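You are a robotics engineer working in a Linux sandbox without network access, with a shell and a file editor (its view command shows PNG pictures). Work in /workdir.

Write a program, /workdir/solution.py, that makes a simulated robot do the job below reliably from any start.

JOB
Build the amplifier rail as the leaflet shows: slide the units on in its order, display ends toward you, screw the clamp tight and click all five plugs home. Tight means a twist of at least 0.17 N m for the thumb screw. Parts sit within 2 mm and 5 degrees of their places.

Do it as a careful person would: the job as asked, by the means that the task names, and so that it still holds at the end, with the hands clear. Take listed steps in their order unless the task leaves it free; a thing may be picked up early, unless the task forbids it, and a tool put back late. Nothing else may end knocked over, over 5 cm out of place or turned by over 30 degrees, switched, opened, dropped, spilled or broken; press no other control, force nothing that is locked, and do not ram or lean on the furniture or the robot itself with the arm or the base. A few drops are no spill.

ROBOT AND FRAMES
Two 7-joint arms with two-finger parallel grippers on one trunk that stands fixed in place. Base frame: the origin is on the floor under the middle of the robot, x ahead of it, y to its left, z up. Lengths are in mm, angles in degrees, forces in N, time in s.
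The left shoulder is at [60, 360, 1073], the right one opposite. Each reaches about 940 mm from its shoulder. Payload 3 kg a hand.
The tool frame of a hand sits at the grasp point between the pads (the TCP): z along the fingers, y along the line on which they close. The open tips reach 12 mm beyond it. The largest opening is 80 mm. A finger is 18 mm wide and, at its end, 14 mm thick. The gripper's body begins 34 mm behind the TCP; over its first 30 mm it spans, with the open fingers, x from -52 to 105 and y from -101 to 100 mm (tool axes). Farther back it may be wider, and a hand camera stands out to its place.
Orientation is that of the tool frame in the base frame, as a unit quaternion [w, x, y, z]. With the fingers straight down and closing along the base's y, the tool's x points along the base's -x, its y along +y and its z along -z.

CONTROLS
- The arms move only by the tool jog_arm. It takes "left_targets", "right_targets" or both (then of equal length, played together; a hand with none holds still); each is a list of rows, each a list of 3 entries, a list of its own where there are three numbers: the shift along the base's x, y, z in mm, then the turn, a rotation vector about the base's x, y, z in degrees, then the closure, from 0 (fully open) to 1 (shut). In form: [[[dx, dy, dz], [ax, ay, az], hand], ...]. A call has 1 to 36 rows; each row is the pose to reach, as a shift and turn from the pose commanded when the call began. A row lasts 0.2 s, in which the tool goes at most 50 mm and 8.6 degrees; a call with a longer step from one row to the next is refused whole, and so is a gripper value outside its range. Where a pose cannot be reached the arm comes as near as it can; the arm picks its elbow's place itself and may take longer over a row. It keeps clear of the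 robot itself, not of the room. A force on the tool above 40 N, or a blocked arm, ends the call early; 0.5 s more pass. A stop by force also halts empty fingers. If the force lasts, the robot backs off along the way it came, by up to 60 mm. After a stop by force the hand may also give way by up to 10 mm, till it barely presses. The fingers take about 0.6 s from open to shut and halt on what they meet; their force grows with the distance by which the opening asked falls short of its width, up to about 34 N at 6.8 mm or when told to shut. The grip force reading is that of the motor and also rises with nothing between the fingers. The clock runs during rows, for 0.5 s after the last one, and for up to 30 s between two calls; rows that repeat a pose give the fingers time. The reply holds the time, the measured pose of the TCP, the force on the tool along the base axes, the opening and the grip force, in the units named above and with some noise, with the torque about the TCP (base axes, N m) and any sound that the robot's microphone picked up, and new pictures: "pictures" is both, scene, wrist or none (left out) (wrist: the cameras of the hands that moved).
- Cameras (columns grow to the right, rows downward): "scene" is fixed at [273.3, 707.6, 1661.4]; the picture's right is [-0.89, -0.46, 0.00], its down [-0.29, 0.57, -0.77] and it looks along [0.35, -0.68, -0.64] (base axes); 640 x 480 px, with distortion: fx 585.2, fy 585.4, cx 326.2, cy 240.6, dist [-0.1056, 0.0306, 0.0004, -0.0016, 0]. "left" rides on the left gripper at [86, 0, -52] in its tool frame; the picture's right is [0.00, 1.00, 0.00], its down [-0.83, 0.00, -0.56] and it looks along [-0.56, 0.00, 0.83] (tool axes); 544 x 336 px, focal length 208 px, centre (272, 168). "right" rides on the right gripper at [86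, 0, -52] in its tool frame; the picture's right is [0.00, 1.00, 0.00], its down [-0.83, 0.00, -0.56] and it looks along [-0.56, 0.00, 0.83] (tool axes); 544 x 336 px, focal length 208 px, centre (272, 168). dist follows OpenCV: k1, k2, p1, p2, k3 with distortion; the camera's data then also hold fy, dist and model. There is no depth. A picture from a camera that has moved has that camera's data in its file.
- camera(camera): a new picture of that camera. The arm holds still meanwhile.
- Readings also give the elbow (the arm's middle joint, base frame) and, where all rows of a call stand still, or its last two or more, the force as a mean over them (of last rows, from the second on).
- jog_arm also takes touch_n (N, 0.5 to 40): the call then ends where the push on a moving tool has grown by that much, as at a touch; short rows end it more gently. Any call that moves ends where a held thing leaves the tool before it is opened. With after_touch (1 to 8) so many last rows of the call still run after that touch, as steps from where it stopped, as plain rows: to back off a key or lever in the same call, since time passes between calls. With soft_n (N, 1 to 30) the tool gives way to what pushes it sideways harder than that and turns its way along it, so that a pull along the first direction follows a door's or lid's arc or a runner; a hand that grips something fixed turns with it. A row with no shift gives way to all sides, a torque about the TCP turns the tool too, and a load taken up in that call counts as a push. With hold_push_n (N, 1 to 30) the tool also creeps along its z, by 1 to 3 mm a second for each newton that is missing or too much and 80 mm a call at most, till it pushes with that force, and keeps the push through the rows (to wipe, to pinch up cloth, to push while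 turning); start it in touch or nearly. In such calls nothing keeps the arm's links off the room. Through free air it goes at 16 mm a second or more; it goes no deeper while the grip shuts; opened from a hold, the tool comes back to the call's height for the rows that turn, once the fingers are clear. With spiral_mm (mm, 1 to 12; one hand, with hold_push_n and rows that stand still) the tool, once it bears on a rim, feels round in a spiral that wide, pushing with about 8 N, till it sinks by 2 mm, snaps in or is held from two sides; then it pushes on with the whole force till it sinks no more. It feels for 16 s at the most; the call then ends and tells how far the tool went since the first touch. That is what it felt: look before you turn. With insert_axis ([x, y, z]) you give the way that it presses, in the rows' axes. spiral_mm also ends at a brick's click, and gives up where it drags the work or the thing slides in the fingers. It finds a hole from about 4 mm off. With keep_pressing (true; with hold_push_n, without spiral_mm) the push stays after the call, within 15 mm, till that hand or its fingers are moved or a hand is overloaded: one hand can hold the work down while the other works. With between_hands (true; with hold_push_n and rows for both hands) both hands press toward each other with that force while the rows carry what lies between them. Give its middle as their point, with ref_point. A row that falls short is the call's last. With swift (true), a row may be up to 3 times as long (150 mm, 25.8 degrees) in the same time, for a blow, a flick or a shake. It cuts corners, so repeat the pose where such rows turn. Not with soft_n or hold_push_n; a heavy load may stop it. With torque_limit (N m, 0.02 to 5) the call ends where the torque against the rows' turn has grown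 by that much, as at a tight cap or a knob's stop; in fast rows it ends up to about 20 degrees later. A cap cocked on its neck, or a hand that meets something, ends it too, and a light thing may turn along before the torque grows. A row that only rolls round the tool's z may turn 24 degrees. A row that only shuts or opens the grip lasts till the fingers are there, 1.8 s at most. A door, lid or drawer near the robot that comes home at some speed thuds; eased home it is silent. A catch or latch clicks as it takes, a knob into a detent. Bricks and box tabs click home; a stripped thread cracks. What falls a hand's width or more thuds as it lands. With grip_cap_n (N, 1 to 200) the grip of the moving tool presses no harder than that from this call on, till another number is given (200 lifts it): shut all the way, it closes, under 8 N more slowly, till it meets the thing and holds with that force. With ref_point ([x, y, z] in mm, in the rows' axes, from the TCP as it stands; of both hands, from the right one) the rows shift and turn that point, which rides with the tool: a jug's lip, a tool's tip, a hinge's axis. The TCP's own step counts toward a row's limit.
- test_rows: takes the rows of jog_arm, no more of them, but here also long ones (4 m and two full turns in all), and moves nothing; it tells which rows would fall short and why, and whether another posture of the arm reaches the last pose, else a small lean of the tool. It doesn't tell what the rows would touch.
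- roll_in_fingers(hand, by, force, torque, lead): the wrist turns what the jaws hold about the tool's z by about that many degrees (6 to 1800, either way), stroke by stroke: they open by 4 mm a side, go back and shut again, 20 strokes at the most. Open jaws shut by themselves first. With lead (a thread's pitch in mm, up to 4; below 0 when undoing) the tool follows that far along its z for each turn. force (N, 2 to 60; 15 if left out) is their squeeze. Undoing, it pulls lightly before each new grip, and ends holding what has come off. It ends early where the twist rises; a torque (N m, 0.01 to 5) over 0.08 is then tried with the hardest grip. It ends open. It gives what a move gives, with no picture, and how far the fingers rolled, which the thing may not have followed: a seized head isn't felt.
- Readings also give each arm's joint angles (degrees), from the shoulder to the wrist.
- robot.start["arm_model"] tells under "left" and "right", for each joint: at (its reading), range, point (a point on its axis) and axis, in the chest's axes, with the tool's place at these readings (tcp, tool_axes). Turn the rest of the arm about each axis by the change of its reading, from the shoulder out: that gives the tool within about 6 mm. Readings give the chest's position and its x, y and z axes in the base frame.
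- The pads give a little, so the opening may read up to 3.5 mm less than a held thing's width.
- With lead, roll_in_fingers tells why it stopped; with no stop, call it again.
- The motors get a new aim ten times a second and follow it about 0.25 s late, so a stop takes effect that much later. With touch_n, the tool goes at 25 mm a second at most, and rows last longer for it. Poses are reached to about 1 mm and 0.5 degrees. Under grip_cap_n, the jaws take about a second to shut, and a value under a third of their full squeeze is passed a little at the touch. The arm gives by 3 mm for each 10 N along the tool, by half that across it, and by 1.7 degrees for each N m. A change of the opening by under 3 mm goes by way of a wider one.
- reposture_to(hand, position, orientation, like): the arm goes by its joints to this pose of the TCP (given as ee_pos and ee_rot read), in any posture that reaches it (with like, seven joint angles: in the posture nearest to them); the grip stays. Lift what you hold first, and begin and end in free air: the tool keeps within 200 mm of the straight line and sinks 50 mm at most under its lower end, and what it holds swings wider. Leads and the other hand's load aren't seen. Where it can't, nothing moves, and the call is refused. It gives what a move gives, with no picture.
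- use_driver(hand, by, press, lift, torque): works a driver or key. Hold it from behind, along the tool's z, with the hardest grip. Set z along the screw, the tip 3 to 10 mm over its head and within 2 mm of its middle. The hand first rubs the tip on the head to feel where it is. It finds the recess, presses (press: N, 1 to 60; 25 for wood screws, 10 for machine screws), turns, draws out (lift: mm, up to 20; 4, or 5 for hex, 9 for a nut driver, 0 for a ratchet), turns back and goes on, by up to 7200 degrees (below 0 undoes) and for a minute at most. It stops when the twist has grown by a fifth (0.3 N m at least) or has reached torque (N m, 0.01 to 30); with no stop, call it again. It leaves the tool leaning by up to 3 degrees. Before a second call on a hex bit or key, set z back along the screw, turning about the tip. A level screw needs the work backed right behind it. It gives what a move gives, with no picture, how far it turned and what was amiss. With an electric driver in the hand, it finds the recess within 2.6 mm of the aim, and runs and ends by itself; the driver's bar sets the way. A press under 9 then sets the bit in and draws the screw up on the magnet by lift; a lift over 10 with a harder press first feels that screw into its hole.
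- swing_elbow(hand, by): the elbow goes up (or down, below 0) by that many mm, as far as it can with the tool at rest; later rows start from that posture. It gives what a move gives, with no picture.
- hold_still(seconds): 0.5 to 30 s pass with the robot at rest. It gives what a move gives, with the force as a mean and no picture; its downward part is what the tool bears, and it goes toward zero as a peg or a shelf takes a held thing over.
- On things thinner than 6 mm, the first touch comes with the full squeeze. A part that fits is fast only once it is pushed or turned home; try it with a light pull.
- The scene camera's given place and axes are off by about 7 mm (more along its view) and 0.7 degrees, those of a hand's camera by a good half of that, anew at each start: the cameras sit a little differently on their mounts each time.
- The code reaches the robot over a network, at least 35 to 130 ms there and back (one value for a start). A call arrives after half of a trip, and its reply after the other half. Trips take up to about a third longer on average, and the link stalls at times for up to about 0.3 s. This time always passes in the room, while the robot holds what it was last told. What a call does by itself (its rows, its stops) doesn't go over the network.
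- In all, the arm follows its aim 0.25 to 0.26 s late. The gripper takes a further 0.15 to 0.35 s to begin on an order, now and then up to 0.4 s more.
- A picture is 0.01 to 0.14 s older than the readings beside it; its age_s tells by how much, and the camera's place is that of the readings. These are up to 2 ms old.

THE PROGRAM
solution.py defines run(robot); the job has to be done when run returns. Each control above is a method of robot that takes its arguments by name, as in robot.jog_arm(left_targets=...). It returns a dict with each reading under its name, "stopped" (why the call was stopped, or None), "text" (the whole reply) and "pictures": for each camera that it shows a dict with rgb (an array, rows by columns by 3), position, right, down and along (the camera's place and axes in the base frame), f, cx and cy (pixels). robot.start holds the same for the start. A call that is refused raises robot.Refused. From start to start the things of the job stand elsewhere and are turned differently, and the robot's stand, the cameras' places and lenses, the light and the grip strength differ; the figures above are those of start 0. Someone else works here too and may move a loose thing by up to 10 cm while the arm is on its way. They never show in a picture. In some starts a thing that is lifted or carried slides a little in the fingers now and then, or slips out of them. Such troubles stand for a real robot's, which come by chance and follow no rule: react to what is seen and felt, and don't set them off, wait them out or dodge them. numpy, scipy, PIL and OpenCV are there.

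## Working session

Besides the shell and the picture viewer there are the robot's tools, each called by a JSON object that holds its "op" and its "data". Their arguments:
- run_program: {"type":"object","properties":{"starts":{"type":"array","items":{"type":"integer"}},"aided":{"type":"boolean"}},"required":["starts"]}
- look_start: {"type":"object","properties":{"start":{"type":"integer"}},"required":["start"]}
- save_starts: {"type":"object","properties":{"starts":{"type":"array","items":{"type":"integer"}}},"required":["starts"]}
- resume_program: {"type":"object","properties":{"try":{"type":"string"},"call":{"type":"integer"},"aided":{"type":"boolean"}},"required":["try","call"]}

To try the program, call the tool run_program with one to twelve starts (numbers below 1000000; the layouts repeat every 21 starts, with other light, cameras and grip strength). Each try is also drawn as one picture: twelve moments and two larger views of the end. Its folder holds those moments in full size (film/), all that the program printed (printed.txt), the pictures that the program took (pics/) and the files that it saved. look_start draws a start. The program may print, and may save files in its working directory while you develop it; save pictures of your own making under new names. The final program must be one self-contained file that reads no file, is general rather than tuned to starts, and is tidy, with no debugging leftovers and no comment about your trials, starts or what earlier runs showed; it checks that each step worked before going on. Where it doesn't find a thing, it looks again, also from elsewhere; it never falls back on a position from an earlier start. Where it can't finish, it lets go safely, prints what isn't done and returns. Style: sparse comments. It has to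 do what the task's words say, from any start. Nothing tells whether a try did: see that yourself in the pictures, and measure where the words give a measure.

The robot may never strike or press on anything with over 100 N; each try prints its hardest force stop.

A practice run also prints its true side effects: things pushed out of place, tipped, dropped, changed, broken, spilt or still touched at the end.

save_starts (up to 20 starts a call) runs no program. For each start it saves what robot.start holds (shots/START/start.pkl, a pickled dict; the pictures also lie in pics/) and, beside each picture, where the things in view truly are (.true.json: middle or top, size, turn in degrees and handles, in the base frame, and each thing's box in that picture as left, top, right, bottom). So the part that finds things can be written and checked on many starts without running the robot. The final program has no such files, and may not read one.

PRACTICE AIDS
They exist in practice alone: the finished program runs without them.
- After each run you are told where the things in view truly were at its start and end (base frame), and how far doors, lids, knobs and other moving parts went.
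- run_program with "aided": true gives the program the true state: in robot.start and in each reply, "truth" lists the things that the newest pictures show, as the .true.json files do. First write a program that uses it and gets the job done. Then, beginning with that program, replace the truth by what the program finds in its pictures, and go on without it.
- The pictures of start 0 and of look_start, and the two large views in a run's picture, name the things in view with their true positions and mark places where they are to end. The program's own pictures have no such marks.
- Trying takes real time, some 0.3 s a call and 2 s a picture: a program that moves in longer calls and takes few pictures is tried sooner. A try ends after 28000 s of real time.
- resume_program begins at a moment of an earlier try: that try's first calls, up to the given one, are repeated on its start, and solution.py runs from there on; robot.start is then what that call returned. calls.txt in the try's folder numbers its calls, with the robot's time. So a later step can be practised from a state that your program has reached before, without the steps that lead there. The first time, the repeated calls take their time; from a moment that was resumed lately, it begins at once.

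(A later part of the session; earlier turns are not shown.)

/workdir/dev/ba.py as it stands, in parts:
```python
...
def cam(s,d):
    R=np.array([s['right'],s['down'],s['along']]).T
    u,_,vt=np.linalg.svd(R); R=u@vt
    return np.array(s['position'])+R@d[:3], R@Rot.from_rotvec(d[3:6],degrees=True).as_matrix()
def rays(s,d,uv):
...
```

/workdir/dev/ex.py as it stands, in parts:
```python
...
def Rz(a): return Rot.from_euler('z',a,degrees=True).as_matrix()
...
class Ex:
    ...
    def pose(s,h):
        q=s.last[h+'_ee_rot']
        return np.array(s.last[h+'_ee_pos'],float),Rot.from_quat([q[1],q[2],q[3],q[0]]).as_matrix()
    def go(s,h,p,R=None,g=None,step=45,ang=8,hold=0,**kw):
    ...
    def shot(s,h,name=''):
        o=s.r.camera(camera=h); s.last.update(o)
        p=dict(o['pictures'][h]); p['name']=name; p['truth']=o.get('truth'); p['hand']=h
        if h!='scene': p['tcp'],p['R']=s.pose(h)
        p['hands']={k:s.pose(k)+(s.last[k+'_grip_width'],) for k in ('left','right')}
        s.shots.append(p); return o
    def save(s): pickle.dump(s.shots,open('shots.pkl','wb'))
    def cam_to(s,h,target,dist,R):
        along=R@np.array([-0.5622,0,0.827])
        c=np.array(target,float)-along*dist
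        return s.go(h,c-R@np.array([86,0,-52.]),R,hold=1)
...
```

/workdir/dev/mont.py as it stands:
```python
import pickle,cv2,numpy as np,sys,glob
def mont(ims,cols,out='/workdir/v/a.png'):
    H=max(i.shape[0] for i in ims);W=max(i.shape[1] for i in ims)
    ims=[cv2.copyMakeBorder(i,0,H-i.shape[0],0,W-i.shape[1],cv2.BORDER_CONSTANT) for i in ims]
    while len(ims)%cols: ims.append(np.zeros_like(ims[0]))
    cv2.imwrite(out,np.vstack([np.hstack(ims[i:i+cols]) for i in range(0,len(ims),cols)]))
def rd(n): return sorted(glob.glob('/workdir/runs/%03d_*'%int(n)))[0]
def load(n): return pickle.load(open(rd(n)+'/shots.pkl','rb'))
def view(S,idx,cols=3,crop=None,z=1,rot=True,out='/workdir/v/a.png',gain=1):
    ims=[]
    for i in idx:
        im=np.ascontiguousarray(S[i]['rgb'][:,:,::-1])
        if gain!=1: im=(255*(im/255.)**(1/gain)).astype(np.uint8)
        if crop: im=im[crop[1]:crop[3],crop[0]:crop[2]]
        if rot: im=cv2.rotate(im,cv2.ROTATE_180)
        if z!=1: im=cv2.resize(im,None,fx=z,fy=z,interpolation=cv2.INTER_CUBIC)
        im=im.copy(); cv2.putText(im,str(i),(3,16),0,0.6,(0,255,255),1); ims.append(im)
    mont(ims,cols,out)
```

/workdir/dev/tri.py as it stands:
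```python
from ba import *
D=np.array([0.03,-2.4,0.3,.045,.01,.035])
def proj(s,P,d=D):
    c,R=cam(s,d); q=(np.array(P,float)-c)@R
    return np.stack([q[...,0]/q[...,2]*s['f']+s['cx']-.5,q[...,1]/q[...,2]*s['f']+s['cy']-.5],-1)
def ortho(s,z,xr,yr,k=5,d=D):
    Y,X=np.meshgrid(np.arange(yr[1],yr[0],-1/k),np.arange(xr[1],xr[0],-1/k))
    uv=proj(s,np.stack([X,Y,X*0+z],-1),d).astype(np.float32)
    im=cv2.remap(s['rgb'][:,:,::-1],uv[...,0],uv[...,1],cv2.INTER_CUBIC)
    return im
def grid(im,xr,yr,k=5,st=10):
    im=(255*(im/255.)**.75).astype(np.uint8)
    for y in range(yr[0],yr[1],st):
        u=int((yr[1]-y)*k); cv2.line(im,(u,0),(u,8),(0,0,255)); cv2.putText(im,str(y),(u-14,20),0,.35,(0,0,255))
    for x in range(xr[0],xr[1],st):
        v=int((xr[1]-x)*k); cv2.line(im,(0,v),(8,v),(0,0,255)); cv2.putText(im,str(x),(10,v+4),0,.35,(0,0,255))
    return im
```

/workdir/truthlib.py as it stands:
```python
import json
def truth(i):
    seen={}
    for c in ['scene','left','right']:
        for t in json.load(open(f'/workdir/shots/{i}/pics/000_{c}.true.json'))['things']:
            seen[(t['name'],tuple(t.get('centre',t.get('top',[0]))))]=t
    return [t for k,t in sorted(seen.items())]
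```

```bash
cd /workdir/dev
python3 -c "
from tri import *
ims=[]
for st,i in [(0,11),(2,11),(4,9),(5,4),(6,3),(7,9),(8,9),(10,3),(13,2),(14,11),(14,4),(13,5)]:
    S=pickle.load(open(f'../runs/008_start{st}/shots.pkl','rb')); ims.append(cv2.rotate(S[i]['rgb'][:,:,::-1],cv2.ROTATE_180))
mont(ims,3)
"
```

```text
(no output)
```

View /workdir/v/a.png

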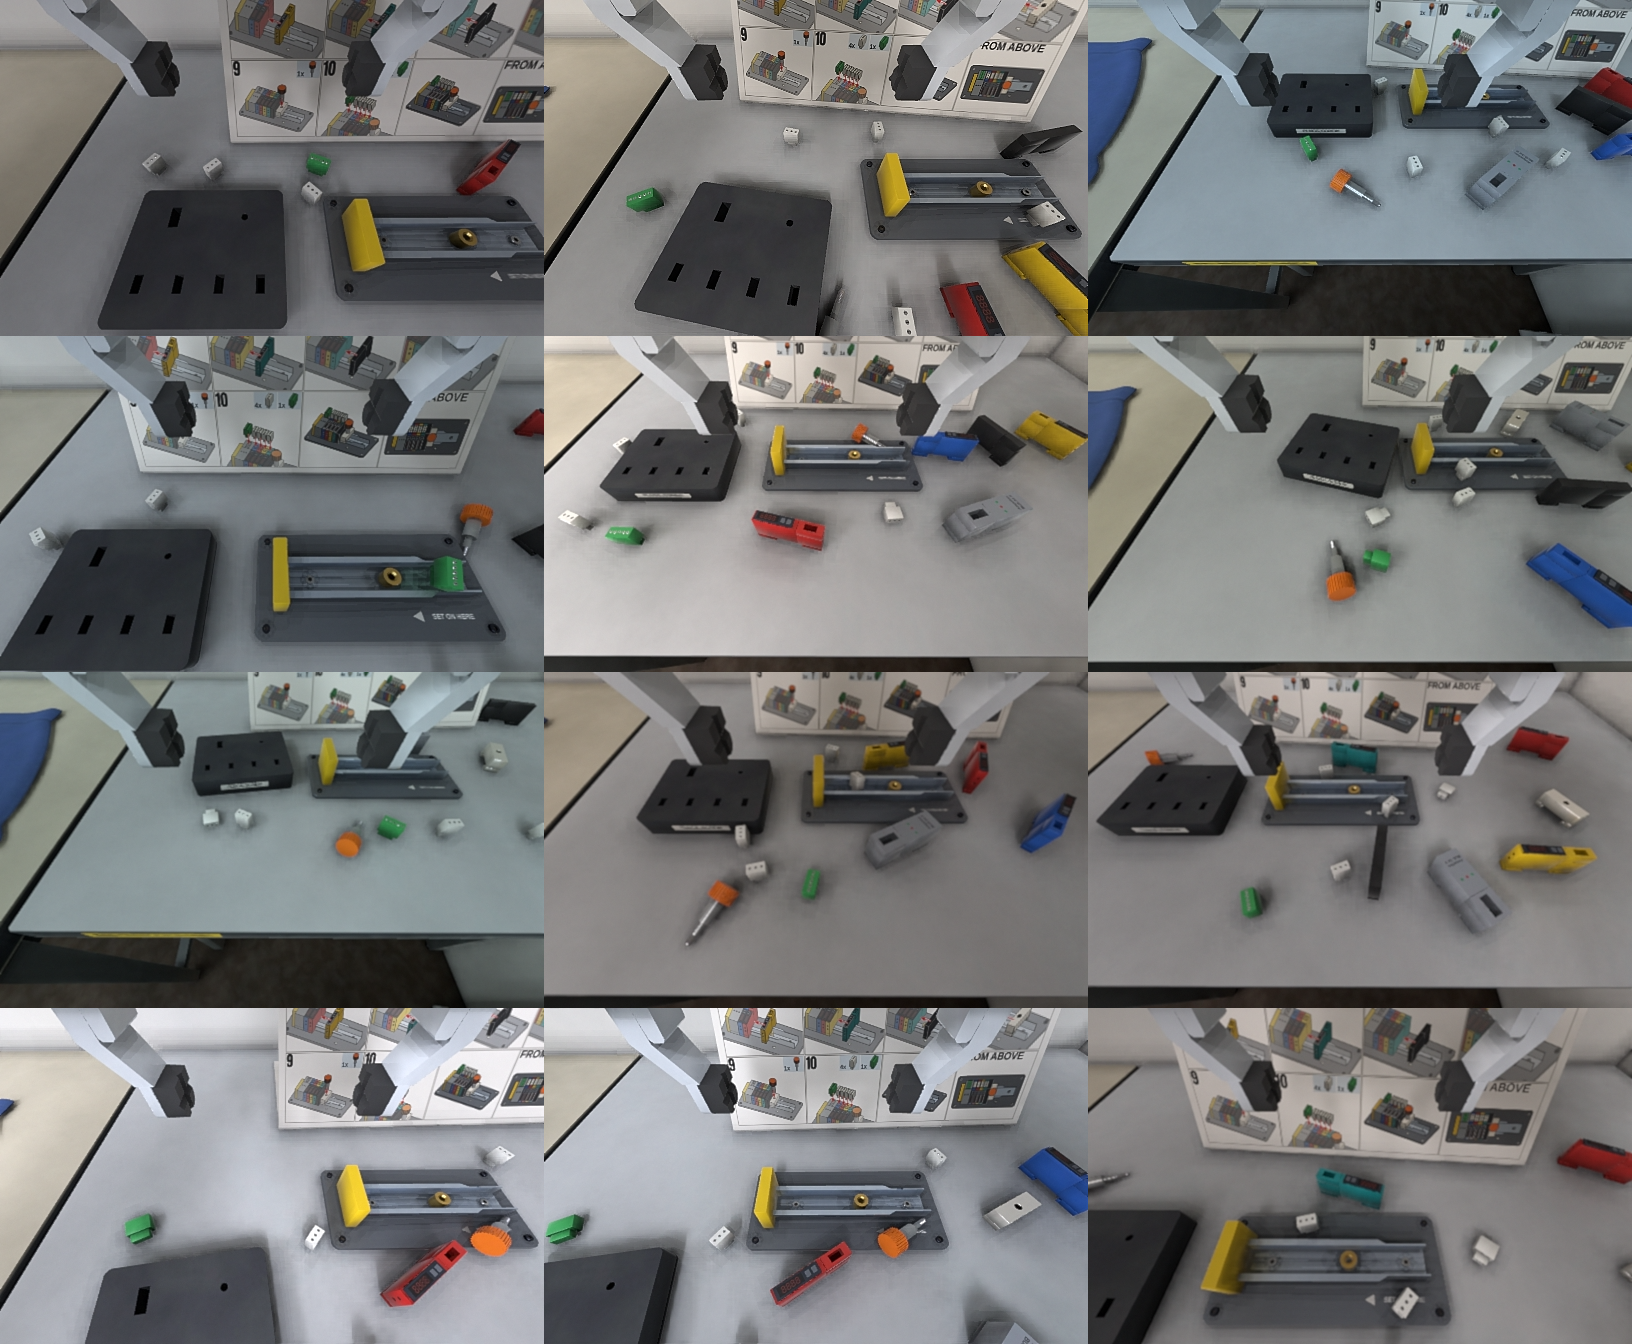

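```bash
mkdir -p /workdir/src; cd /workdir/src; cat > a_base.py <<'E'
"""Builds the amplifier rail: units, end clamp, thumb screw and plugs."""
import itertools

import cv2
import numpy as np
from scipy import ndimage
from scipy.spatial.transform import Rotation

X, Y, Z = np.eye(3)


# ---------------------------------------------------------------- poses

def turn(axis, degrees):
    return Rotation.from_rotvec(np.asarray(axis, float) * degrees, degrees=True).as_matrix()


def rotvec(R):
    return Rotation.from_matrix(R).as_rotvec(degrees=True)


def unit(v):
    return v / np.linalg.norm(v, axis=-1, keepdims=True)


def heading(v):
    return float(np.degrees(np.arctan2(v[1], v[0])))


def angle(a, b):
    return float(np.degrees(np.arccos(np.clip(unit(a) @ unit(b), -1, 1))))


class Pose:
    def __init__(self, p=(0, 0, 0), R=np.eye(3)):
        self.p, self.R = np.array(p, float), np.array(R, float)

    def __mul__(self, other):
        return Pose(self(other.p), self.R @ other.R)

    def __call__(self, points):
        return np.asarray(points, float) @ self.R.T + self.p

    def local(self, points):
        return (np.asarray(points, float) - self.p) @ self.R

    def inv(self):
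        return Pose(-self.p @ self.R, self.R.T)

    def moved(self, shift):
        return Pose(self.p + shift, self.R)

    def apart(self, other):
        return np.linalg.norm(self.p - other.p), np.linalg.norm(rotvec(self.R @ other.R.T))


DOWN = np.diag([-1.0, 1.0, -1.0])
E
cat > c_fit.py <<'E'


# ---------------------------------------------------------------- fitting shapes to pictures

def sample(image, uv):
    flat = uv.reshape(-1, 2).astype(np.float32)
    count = len(flat)
    flat = np.resize(flat, (max(1, -(-count // 1000)), 1000, 2))
    out = cv2.remap(image, flat, None, cv2.INTER_LINEAR, borderMode=cv2.BORDER_REPLICATE)
    return out.reshape(-1, *image.shape[2:])[:count].reshape(uv.shape[:-1] + image.shape[2:])


def hidden(points, eye, things):
    """Tells which points have one of the things between them and the eye."""
    out = np.zeros(len(points), bool)
    for thing in things:
        p, e = thing.pose.local(points), thing.pose.local(eye)
        d = (e - p)[:, None] + 1e-9
        t0, t1 = (thing.shape.lo + 0.12 - p[:, None]) / d, (thing.shape.hi - 0.12 - p[:, None]) / d
        enter, leave = np.minimum(t0, t1).max(2), np.maximum(t0, t1).min(2)
        out |= ((enter < leave) & (leave > 0) & (enter < 1)).any(1)
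    return out


class View:
    """A hand camera's picture. The mount is that camera's shared correction."""

    def __init__(self, picture, mount, tool=None, opening=80.0):
        axes = np.array([picture["right"], picture["down"], picture["along"]]).T
        self.given = Pose(picture["position"], Rotation.from_matrix(axes).as_matrix())
        self.mount, self.f, self.tool = mount, picture["f"], tool
        self.centre = np.array([picture["cx"], picture["cy"]]) - 0.5
        self.rgb = picture["rgb"].astype(np.float32)
        self.size = np.array(self.rgb.shape[1::-1])
        self.smooth = cv2.GaussianBlur(self.rgb, (0, 0), 0.6)
        self.fingers = fingers(tool, opening) if tool else []

    @property
    def camera(self):
        return self.given * Pose(self.mount[:3], turn(self.mount[3:], 1))

    def project(self, points):
        q = self.camera.local(points)
        return q[..., :2] / np.maximum(q[..., 2:], 1) * self.f + self.centre

    def inside(self, uv, margin=3):
        return ((uv > margin) & (uv < self.size - 1 - margin)).all(-1)

    def on_plane(self, uv, z):
        camera = self.camera
        ray = np.concatenate([(uv - self.centre) / self.f, np.ones(uv.shape[:-1] + (1,))], -1) @ camera.R.T
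        return camera.p + ray * ((z - camera.p[2]) / np.minimum(ray[..., 2:], -0.02))


def edge_points(thing, view, others):
    """The thing's edge points that the view shows: in space, in the picture, and their normals there."""
    eye = view.camera.p
    points, tangents = thing.shape.outline(thing.pose.local(eye))
    points, tangents = thing.pose(points), tangents @ thing.pose.R.T
    uv = view.project(points)
    keep = view.inside(uv, 4)
    keep[keep] = ~hidden(points[keep], eye, [thing] + [o for o in others if o is not thing] + view.fingers)
    points, uv = points[keep], uv[keep]
    step = view.project(points + 0.1 * tangents[keep]) - uv + 1e-9
    scale = np.linalg.norm(step, axis=1) * np.linalg.norm(points - eye, axis=1) / (0.1 * view.f)
    keep = scale > 0.2
    return points[keep], uv[keep], unit(step[keep]) @ [[0, 1], [-1, 0]]


def find_edges(view, uv, normal, reach):
    """Offsets along the normals to the picture's nearest clear edges, and their clearness."""
    steps = np.arange(-reach - 1.5, reach + 1.6, 0.5)
    line = uv[:, None] + steps[:, None] * normal[:, None]
    side = (normal @ [[0, 1], [-1, 0]])[:, None]
    profile = sum(sample(view.smooth, line + k * side) for k in (-1, 0, 1)) / 3
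    slope = np.linalg.norm(profile[:, 2:] - profile[:, :-2], axis=2)
    before, here, after = slope[:, :-2], slope[:, 1:-1], slope[:, 2:]
    strength = here / (here + 2 + 0.025 * profile.mean((1, 2))[:, None])
    merit = strength * ((here >= before) & (here > after)) * np.exp(-0.5 * (steps[2:-2] / reach) ** 2)
    pick = np.arange(len(uv)), merit.argmax(1)
    bend = np.minimum(before[pick] - 2 * here[pick] + after[pick], -1e-6)
    offset = steps[2:-2][pick[1]] + 0.25 * np.clip((before[pick] - after[pick]) / bend, -1, 1)
    return offset, np.clip(1.6 * strength[pick] - 0.45, 0, 1) * (merit[pick] > 0)


def fit(things, views, others=(), reaches=(4, 3, 2, 2, 1.5, 1.5), calibrate=False):
    """Moves the things, as far as their slack lets them, and the mounts till the edges agree."""
    mounts = list({id(v.mount): v.mount for v in views}.values()) if calibrate else []
    size = 6 * (len(things) + len(mounts))
    gone = np.zeros(size)
    gone[6 * len(things):] = np.ravel(mounts)
    prior = np.zeros((size, size))
    for i, slack in enumerate([t.slack for t in things] + [MOUNT_SLACK] * len(mounts)):
        prior[6 * i:6 * i + 6, 6 * i:6 * i + 6] = slack
    others = list(others) + list(things)
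    for reach in reaches:
        rows, offsets, weights = [], [], []
        for i, thing in enumerate(things):
            agree = seen = 0
            for view in views:
                points, uv, normal = edge_points(thing, view, others)
                if len(points) < 5:
                    continue
                offset, weight = find_edges(view, uv, normal, reach)
                camera = view.camera
                q = camera.local(points)
                by_q = np.c_[normal, -(normal * q[:, :2]).sum(1) / q[:, 2]] * view.f / q[:, 2:]
                by_p = by_q @ camera.R.T
                row = np.zeros((len(q), size))
                row[:, 6 * i:6 * i + 6] = np.c_[by_p, np.radians(np.cross(points - thing.pose.p, by_p))]
                for j, mount in enumerate(mounts, len(things)):
                    if mount is view.mount:
                        row[:, 6 * j:6 * j + 6] = -np.c_[by_q, np.radians(np.cross(q, by_q))]
                rows.append(row), offsets.append(offset), weights.append(weight)
                agree += (weight * np.exp(-(offset / 0.8) ** 2)).sum()
                seen += len(q)
            thing.support, thing.seen = agree / (seen + 5), seen
        if not rows:
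            return
        J, offset, weight = np.vstack(rows), np.concatenate(offsets), np.concatenate(weights)
        step = np.zeros(size)
        for _ in range(5):
            w = weight / (1 + ((offset - J @ step) / (0.4 * reach)) ** 2) ** 2
            step = np.linalg.solve(J.T @ (J * w[:, None]) + prior, J.T @ (w * offset) - prior @ gone)
        gone += step
        for i, thing in enumerate(things):
            s = step[6 * i:6 * i + 6]
            thing.pose = Pose(thing.pose.p + s[:3], turn(s[3:], 1) @ thing.pose.R)
        for j, mount in enumerate(mounts, len(things)):
            mount += step[6 * j:6 * j + 6]
E
cat > b_shapes.py <<'E'


# ---------------------------------------------------------------- shapes

class Shape:
    """Boxes and round parts about z, with points along the edges that a picture shows."""

    def __init__(self, step=2.5):
        self.step, self.rounds, self.colours = step, [], []
        self.lo, self.hi, self.points, self.tangents = (np.zeros((0, 3)) for _ in range(4))

    def line(self, *corners):
        for a, b in zip(np.array(corners[:-1], float), np.array(corners[1:], float)):
            count = max(1, round(np.linalg.norm(b - a) / self.step))
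            share = (np.arange(count)[:, None] + 1) / (count + 1)
            self.points = np.vstack([self.points, a + share * (b - a)])
            self.tangents = np.vstack([self.tangents, np.tile(unit(b - a), (count, 1))])
        return self

    def frame(self, x, y, z):
        return self.line(*[(x[i], y[j], z) for i, j in ((0, 0), (1, 0), (1, 1), (0, 1), (0, 0))])

    def ring(self, radius, z, x=0.0, y=0.0):
        a = np.linspace(0, 2 * np.pi, max(8, round(6.3 * radius / self.step)), endpoint=False)
        c, s = np.cos(a), np.sin(a)
        self.points = np.vstack([self.points, np.c_[x + radius * c, y + radius * s, z + 0 * a]])
        self.tangents = np.vstack([self.tangents, np.c_[-s, c, 0 * a]])
        return self

    def solid(self, x, y, z, colour=None):
        self.lo = np.vstack([self.lo, [min(x), min(y), min(z)]])
        self.hi = np.vstack([self.hi, [max(x), max(y), max(z)]])
        self.colours.append(colour)
        return self

    def box(self, x, y, z, colour=None, floor=True):
        for i, j in itertools.product(x, y):
            self.line((i, j, z[0]), (i, j, z[1]))
        if floor:
            self.frame(x, y, z[0])
        return self.frame(x, y, z[1]).solid(x, y, z, colour)

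    def round(self, radius, z, colour=None):
        self.rounds.append((radius, z))
        for a, b in ((0.94, 0.34), (0.71, 0.71), (0.34, 0.94)):
            self.solid(span(2 * a * radius), span(2 * b * radius), z, colour)
        return self.ring(radius, z[0]).ring(radius, z[1])

    def outline(self, eye):
        points, tangents = [self.points], [self.tangents]
        for radius, z in self.rounds:
            heights = np.arange(z[0] + 1, z[1], self.step / 2)
            spread = np.arccos(min(1.0, radius / (np.hypot(*eye[:2]) + 1e-9)))
            for a in np.arctan2(eye[1], eye[0]) + np.array([spread, -spread]):
                points.append(heights[:, None] * Z + [radius * np.cos(a), radius * np.sin(a), 0])
                tangents.append(np.tile(Z, (len(heights), 1)))
        return np.vstack(points), np.vstack(tangents)


def span(width, middle=0.0):
    return middle - width / 2, middle + width / 2


def slack(mm, degrees, axes=np.eye(3)):
    """How firmly a fit keeps a pose, from its spreads along and about these axes."""
    out = np.zeros((6, 6))
    out[:3, :3] = axes @ np.diag(np.broadcast_to(mm, 3) ** -2.0) @ axes.T
    out[3:, 3:] = axes @ np.diag(np.broadcast_to(degrees, 3) ** -2.0) @ axes.T
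    return out


FLAT = slack([20, 20, 0.01], [0.01, 0.01, 30])
FREE = slack(10, 20)
MOUNT_SLACK = slack(3, 0.5)


class Thing:
    def __init__(self, name, shape, pose, give=FLAT):
        self.name, self.shape, self.pose, self.slack = name, shape, pose, give
        self.support = self.seen = 0


def fingers(tool, opening):
    out = []
    for side in (1, -1):
        root = tool * Pose([0, side * opening / 2, 0], turn(Z, 90 - 90 * side))
        out += [Thing("finger", FINGER_TIP, root), Thing("finger", FINGER_STEM, root * STEM)]
    return out


FINGER_TIP = Shape().solid(span(19), (0.5, 15), (-9, 12.5))
FINGER_STEM = Shape().solid(span(23), (-5, 5), (-40, 0))
STEM = Pose([0, 12, -7], turn(X, 25))
E
cd ../dev; cat > dv.py <<'E'
import glob,pickle,sys,json
sys.path.insert(0,'/workdir')
from mont import mont,load,rd
import truthlib
for f in sorted(glob.glob('/workdir/src/[a-z]_*.py')): exec(compile(open(f).read(),f,'exec'))
def mkview(s,mount):
    tool=Pose(s['tcp'],s['R']); w=s['hands'][s['hand']][2] if 'hands' in s else 80
    return View(s,mount,tool,w)
def draw(view,things,others=(),z=4,pad=14,gain=1.3,box=None):
    U=[edge_points(t,view,list(others)+list(things)) for t in things]
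    uv=np.vstack([u[1] for u in U])
    if not len(uv): return np.zeros((10,10,3),np.uint8)
    lo=np.maximum(uv.min(0)-pad,0).astype(int); hi=np.minimum(uv.max(0)+pad,view.size).astype(int)
    if box is not None: lo,hi=np.array(box[:2]),np.array(box[2:])
    im=(255*(view.rgb[lo[1]:hi[1],lo[0]:hi[0],::-1]/255)**(1/gain)).astype(np.uint8)
    im=cv2.resize(im,None,fx=z,fy=z,interpolation=cv2.INTER_CUBIC)
    for p in uv: cv2.circle(im,tuple(np.round(((p-lo+.5)*z-.5)*16).astype(int)),10,(255,0,255),-1,cv2.LINE_AA,4)
    return cv2.rotate(im,cv2.ROTATE_180)
def shapefit(make,par,items,fixed=(),reaches=(3,2,1.5,1.5,1,1),others=()):
    """items: list of (thing,views); alternate pose fit and parameter fit"""
    keys=[k for k in par if k not in fixed]
    for reach in reaches:
        sh=make(**par)
        for t,vs in items: t.shape=sh; fit([t],vs,others,reaches=(reach,))
        alt=[make(**{**par,k:par[k]+1e-4}) for k in keys]
        Js,Os,Ws=[],[],[]
        for n,(t,vs) in enumerate(items):
            for v in vs:
                P,uv,nr=edge_points(t,v,others)
                if len(P)<5: continue
                e=t.pose.local(v.camera.p); base=sh.outline(e)[0]; L=t.pose.local(P)
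                idx=np.linalg.norm(L[:,None]-base[None],axis=2).argmin(1)
                o,w=find_edges(v,uv,nr,reach); J=np.zeros((len(P),len(keys)+6*len(items)))
                for j,a in enumerate(alt):
                    b=a.outline(e)[0]
                    if len(b)==len(base): J[:,j]=((v.project(t.pose(b[idx]))-uv)*nr).sum(1)/1e-4
                for j in range(6):
                    d=np.zeros(6); d[j]=1e-3
                    J[:,len(keys)+6*n+j]=((v.project(Pose(t.pose.p+d[:3],turn(d[3:],1)@t.pose.R)(L))-uv)*nr).sum(1)/1e-3
                Js.append(J);Os.append(o);Ws.append(w)
        J,o,w0=np.vstack(Js),np.concatenate(Os),np.concatenate(Ws)
        Pr=np.eye(J.shape[1])*.3
        for n,(t,vs) in enumerate(items): a=len(keys)+6*n; Pr[a:a+6,a:a+6]=t.slack
        s=np.zeros(J.shape[1])
        for _ in range(5):
            w=w0/(1+((o-J@s)/(.4*reach))**2)**2; H=J.T@(J*w[:,None])+Pr; s=np.linalg.solve(H,J.T@(w*o))
        for j,k in enumerate(keys): par[k]+=s[j]
    sd=np.sqrt(np.diag(np.linalg.inv(H)))*.4
    print(' '.join('%s=%.2f(%.2f)'%(k,par[k],sd[j]) for j,k in enumerate(keys)),'| med res %.2f'%np.median(np.abs(o[w0>.5])))
    return par
E
cat > g1.py <<'E'
from dv import *
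S=load(4); m=np.array([0.03,-2.4,0.3,.045,.01,.035]); V=[mkview(s,m) for s in S]
def rail(px0,px1,pw,pz,st,sw,sz,fz,fo,fi,t0,t1,wo,re,bx,br,bz,cx0,cx1,cy,cr,cz,ax0,ax1,ay,aw):
    s=Shape(4.03)
    for y in (-pw,pw): s.line((px0+8,y,pz),(px1-8,y,pz))
    for x in (px0,px1): s.line((x,-pw+8,pz),(x,pw-8,pz))
    s.solid((px0,px1),(-pw,pw),(0,pz))
    s.box((-st,0),(-sw,sw),(pz,sz),floor=False)
    for k in (1,-1):
        s.line((0,k*fo,fz),(t0,k*fo,fz),(t1,k*wo,fz)); s.line((0,k*fi,fz),(t0,k*fi,fz))
        s.solid((0,t0),(k*fi,k*fo),(fz-1,fz)); s.solid((0,re),(k*fi,k*wo),(pz,fz))
        for x in (cx0,cx1): s.ring(cr,cz,x,k*cy)
    s.line((ax0,-ay,pz),(ax1,-ay-aw,pz),(ax1,-ay+aw,pz),(ax0,-ay,pz))
    s.ring(br,bz,bx)
    return s
par=dict(px0=-27,px1=178,pw=48,pz=6,st=8,sw=28,sz=46,fz=21,fo=17.5,fi=12.5,t0=120,t1=128,wo=13.5,re=165,bx=93,br=7.5,bz=18,cx0=-20,cx1=170,cy=40,cr=3.5,cz=8,ax0=108,ax1=116,ay=30,aw=4.5)
t=Thing('rail',rail(**par),Pose([725,-87,740],turn(Z,-90)))
vs=[V[i] for i in (0,3,4,5,6,7,8,9)]
shapefit(rail,par,[(t,vs)],reaches=(5,4,3,2,2,1.5,1.5,1,1))
print(t.pose.p,heading(t.pose.R[:,0]))
fit([t],vs,calibrate=True,reaches=(1.5,1,1)); print(m.round(2))
shapefit(rail,par,[(t,vs)],reaches=(1.5,1,1))
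print(t.pose.p,heading(t.pose.R[:,0]))
mont([draw(V[i],[t],z=3) for i in (3,5)],2)
E
python3 g1.py
```

```text
px0=-27.35(0.08) px1=179.87(0.06) pw=47.94(0.02) pz=6.15(0.04) st=11.03(0.05) sw=25.67(0.04) sz=46.70(0.05) fz=21.45(0.03) fo=17.57(0.02) fi=12.02(0.02) t0=120.67(0.34) t1=127.94(0.64) wo=13.38(0.40) re=165.00(0.73) bx=93.75(0.07) br=7.52(0.04) bz=20.49(0.08) cx0=-17.80(0.12) cx1=170.34(0.07) cy=38.95(0.05) cr=3.25(0.04) cz=8.99(0.08) ax0=108.06(0.41) ax1=116.44(0.13) ay=29.91(0.08) aw=4.00(0.21) | med res 0.18
[724.94993305 -86.6119808  740.01800552] -89.92245452143862
[ 0.27 -2.18  0.3   0.1  -0.08 -0.02]
px0=-27.28(0.08) px1=180.01(0.05) pw=47.94(0.02) pz=6.14(0.04) st=10.98(0.05) sw=25.67(0.04) sz=46.71(0.05) fz=21.42(0.03) fo=17.57(0.02) fi=12.01(0.02) t0=120.52(0.35) t1=127.88(0.64) wo=13.27(0.40) re=165.00(0.73) bx=93.69(0.07) br=7.51(0.04) bz=20.51(0.07) cx0=-17.73(0.12) cx1=170.30(0.07) cy=38.97(0.05) cr=3.29(0.04) cz=9.08(0.07) ax0=107.99(0.41) ax1=116.70(0.11) ay=29.93(0.08) aw=4.24(0.21) | med res 0.14
[724.89056584 -86.67320371 740.01833275] -89.88343009771964
```

View /workdir/v/a.png

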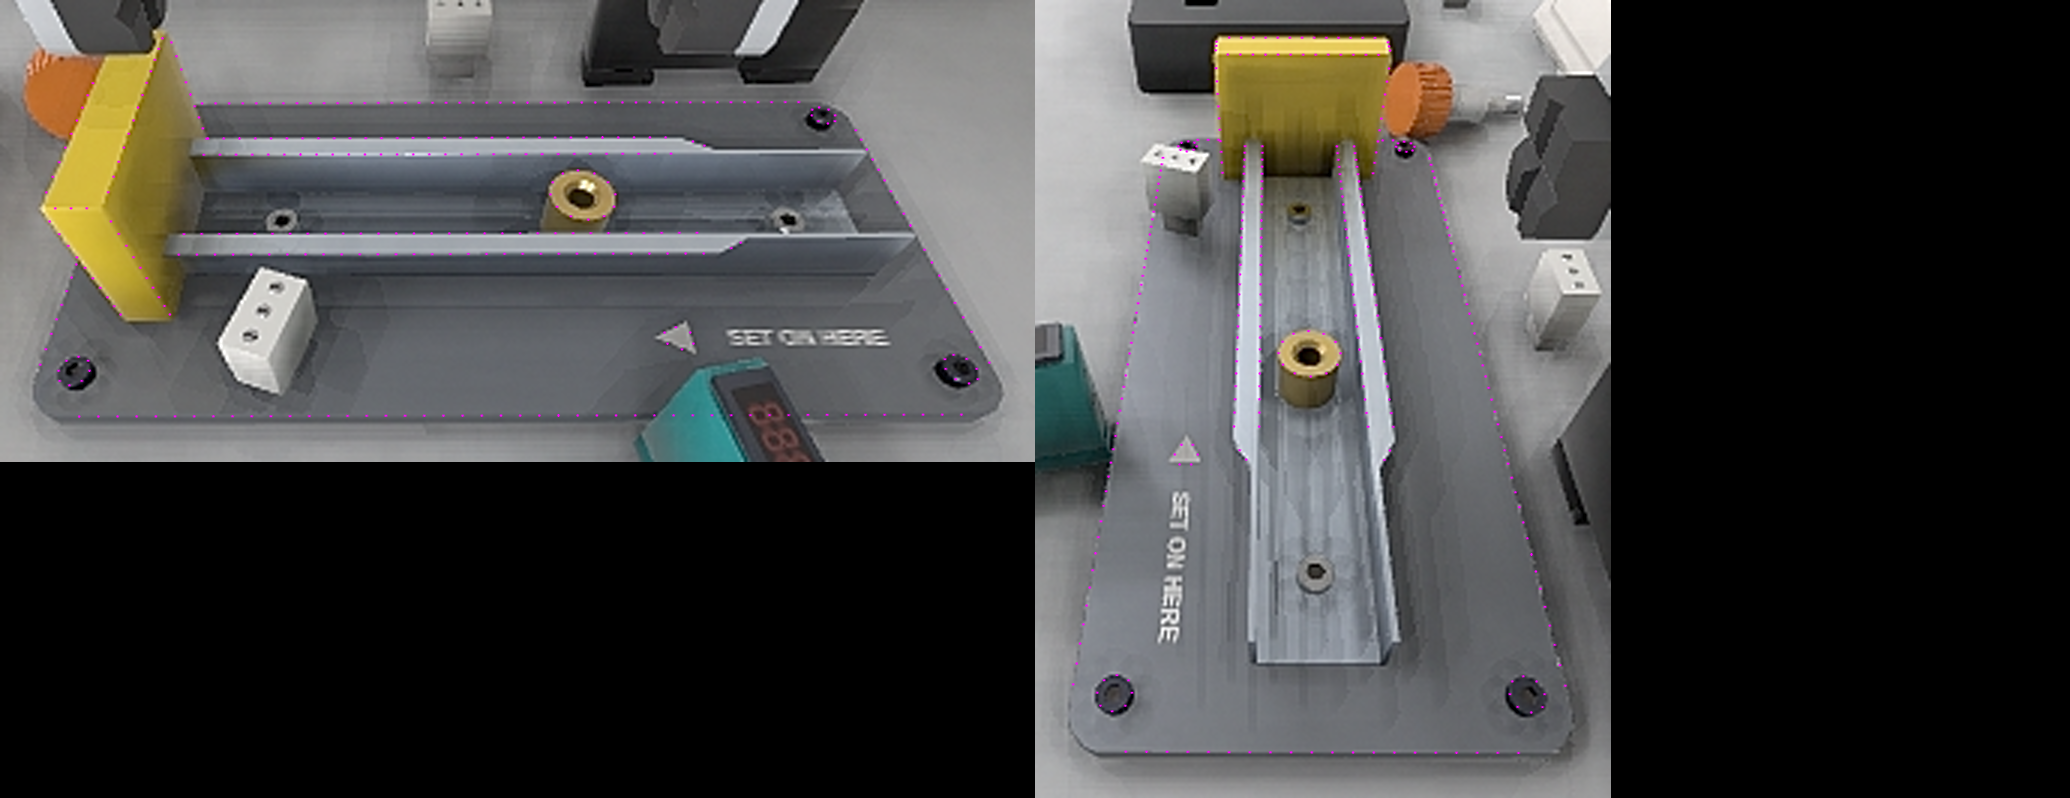

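```bash
cd /workdir
cat > solution.py <<'E'
import sys; sys.path.insert(0,'/workdir/dev')
from ex import *
def run(robot):
    e=Ex(robot); e.quiet=True
    e.go('right',[520,-400,1030])
    h='left'
    def round_(t,aa,d=125,name=''):
        for a in aa:
            e.cam_to(h,np.array(t)+[0,0,30],d,Rz(a)@DOWN); e.cam_to(h,t,d,Rz(a)@DOWN); e.shot(h,name); e.cam_to(h,np.array(t)+[0,0,30],d,Rz(a)@DOWN)
    round_((690,-60,770),(0,-60,-120,40),150,'rail')
    round_((678,162,760),(40,-30,-100,-170),125,'tp')
    round_((770,-10,760),(20,-40,-100,-160),135,'scr')
    round_((715,52,760),(0,-90),180,'board')
    e.go('left',[450,400,1030],DOWN)
    h='right'
    e.go(h,[577,-85,900],DOWN)
    round_((577,-85,755),(-50,10,70,130),120,'plug')
    round_((780,-232,770),(90,45,0,-45),150,'end')
    round_((775,-55,760),(0,45,90),135,'scr')
    e.save()
E
```

```text
(no output)
```

{"op": "run_program", "data": {"starts": [3], "aided": true}}

```text
start 3: the program ran to its end; ended at 120 s after 103 calls; force stops 0; side effects: none; picture: runs/010_start3/film.png
truly, at the start (base frame, mm): gateway unit middle [826.0, -518.0, 758.0], turned -6.0 degrees; rail amplifier middle [630.0, -412.0, 759.0], turned -140.0 degrees; rail amplifier middle [642.0, -323.0, 759.0], turned -178.0 degrees; rail amplifier middle [750.0, -460.0, 759.0], turned 111.0 degrees; rail amplifier middle [639.0, -201.0, 759.0], turned 101.0 degrees; end unit middle [794.0, -232.0, 758.0], turned -179.0 degrees; end clamp middle [579.0, -313.0, 750.0], turned 168.0 degrees; terminal plug middle [678.0, 162.0, 752.0], turned -177.0 degrees; amplifier plug middle [794.0, -156.0, 752.0], turned 0.0 degrees; amplifier plug middle [577.0, -85.0, 752.0], turned -143.0 degrees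; amplifier plug middle [807.0, 72.0, 752.0], turned -90.0 degrees; amplifier plug middle [688.0, -114.0, 758.0], turned -109.0 degrees; thumb screw middle [790.0, -39.0, 748.0], turned -72.0 degrees; plug board middle [715.0, 52.0, 753.0], turned -90.0 degrees; amplifier rail leaflet middle [941.0, -160.0, 873.0], turned -88.0 degrees
truly, at the end (base frame, mm): rail amplifier middle [630.0, -412.0, 759.0], turned -140.0 degrees; rail amplifier middle [642.0, -323.0, 759.0], turned -178.0 degrees; rail amplifier middle [750.0, -460.0, 759.0], turned 111.0 degrees; rail amplifier middle [639.0, -201.0, 759.0], turned 101.0 degrees; end unit middle [794.0, -232.0, 758.0], turned -179.0 degrees; end clamp middle [579.0, -313.0, 750.0], turned 168.0 degrees; terminal plug middle [678.0, 162.0, 752.0], turned -177.0 degrees; amplifier plug middle [794.0, -156.0, 752.0], turned 0.0 degrees; amplifier plug middle [577.0, -85.0, 752.0], turned -143.0 degrees; amplifier plug middle [807.0, 72.0, 752.0], turned -90.0 degrees; amplifier plug middle [688.0, -114.0, 758.0], turned -109.0 degrees; thumb screw middle [790.0, -39.0, 748.0], turned -72.0 degrees; plug board middle [715.0, 52.0, 753.0], turned -90.0 degrees; amplifier rail leaflet middle [941.0, -160.0, 873.0], turned -88.0 degrees; blue work shorts middle [673.0, 615.0, 743.0]
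```

```bash
cd /workdir/dev; python3 -c "
from mont import *
S=load(10)
view(S,[4,5,6,7,8,9,10,11,14,15,16,17,22,23,24,19],4,crop=(212,110,332,220),z=3.5,gain=1.2)
"
```

```text
(no output)
```

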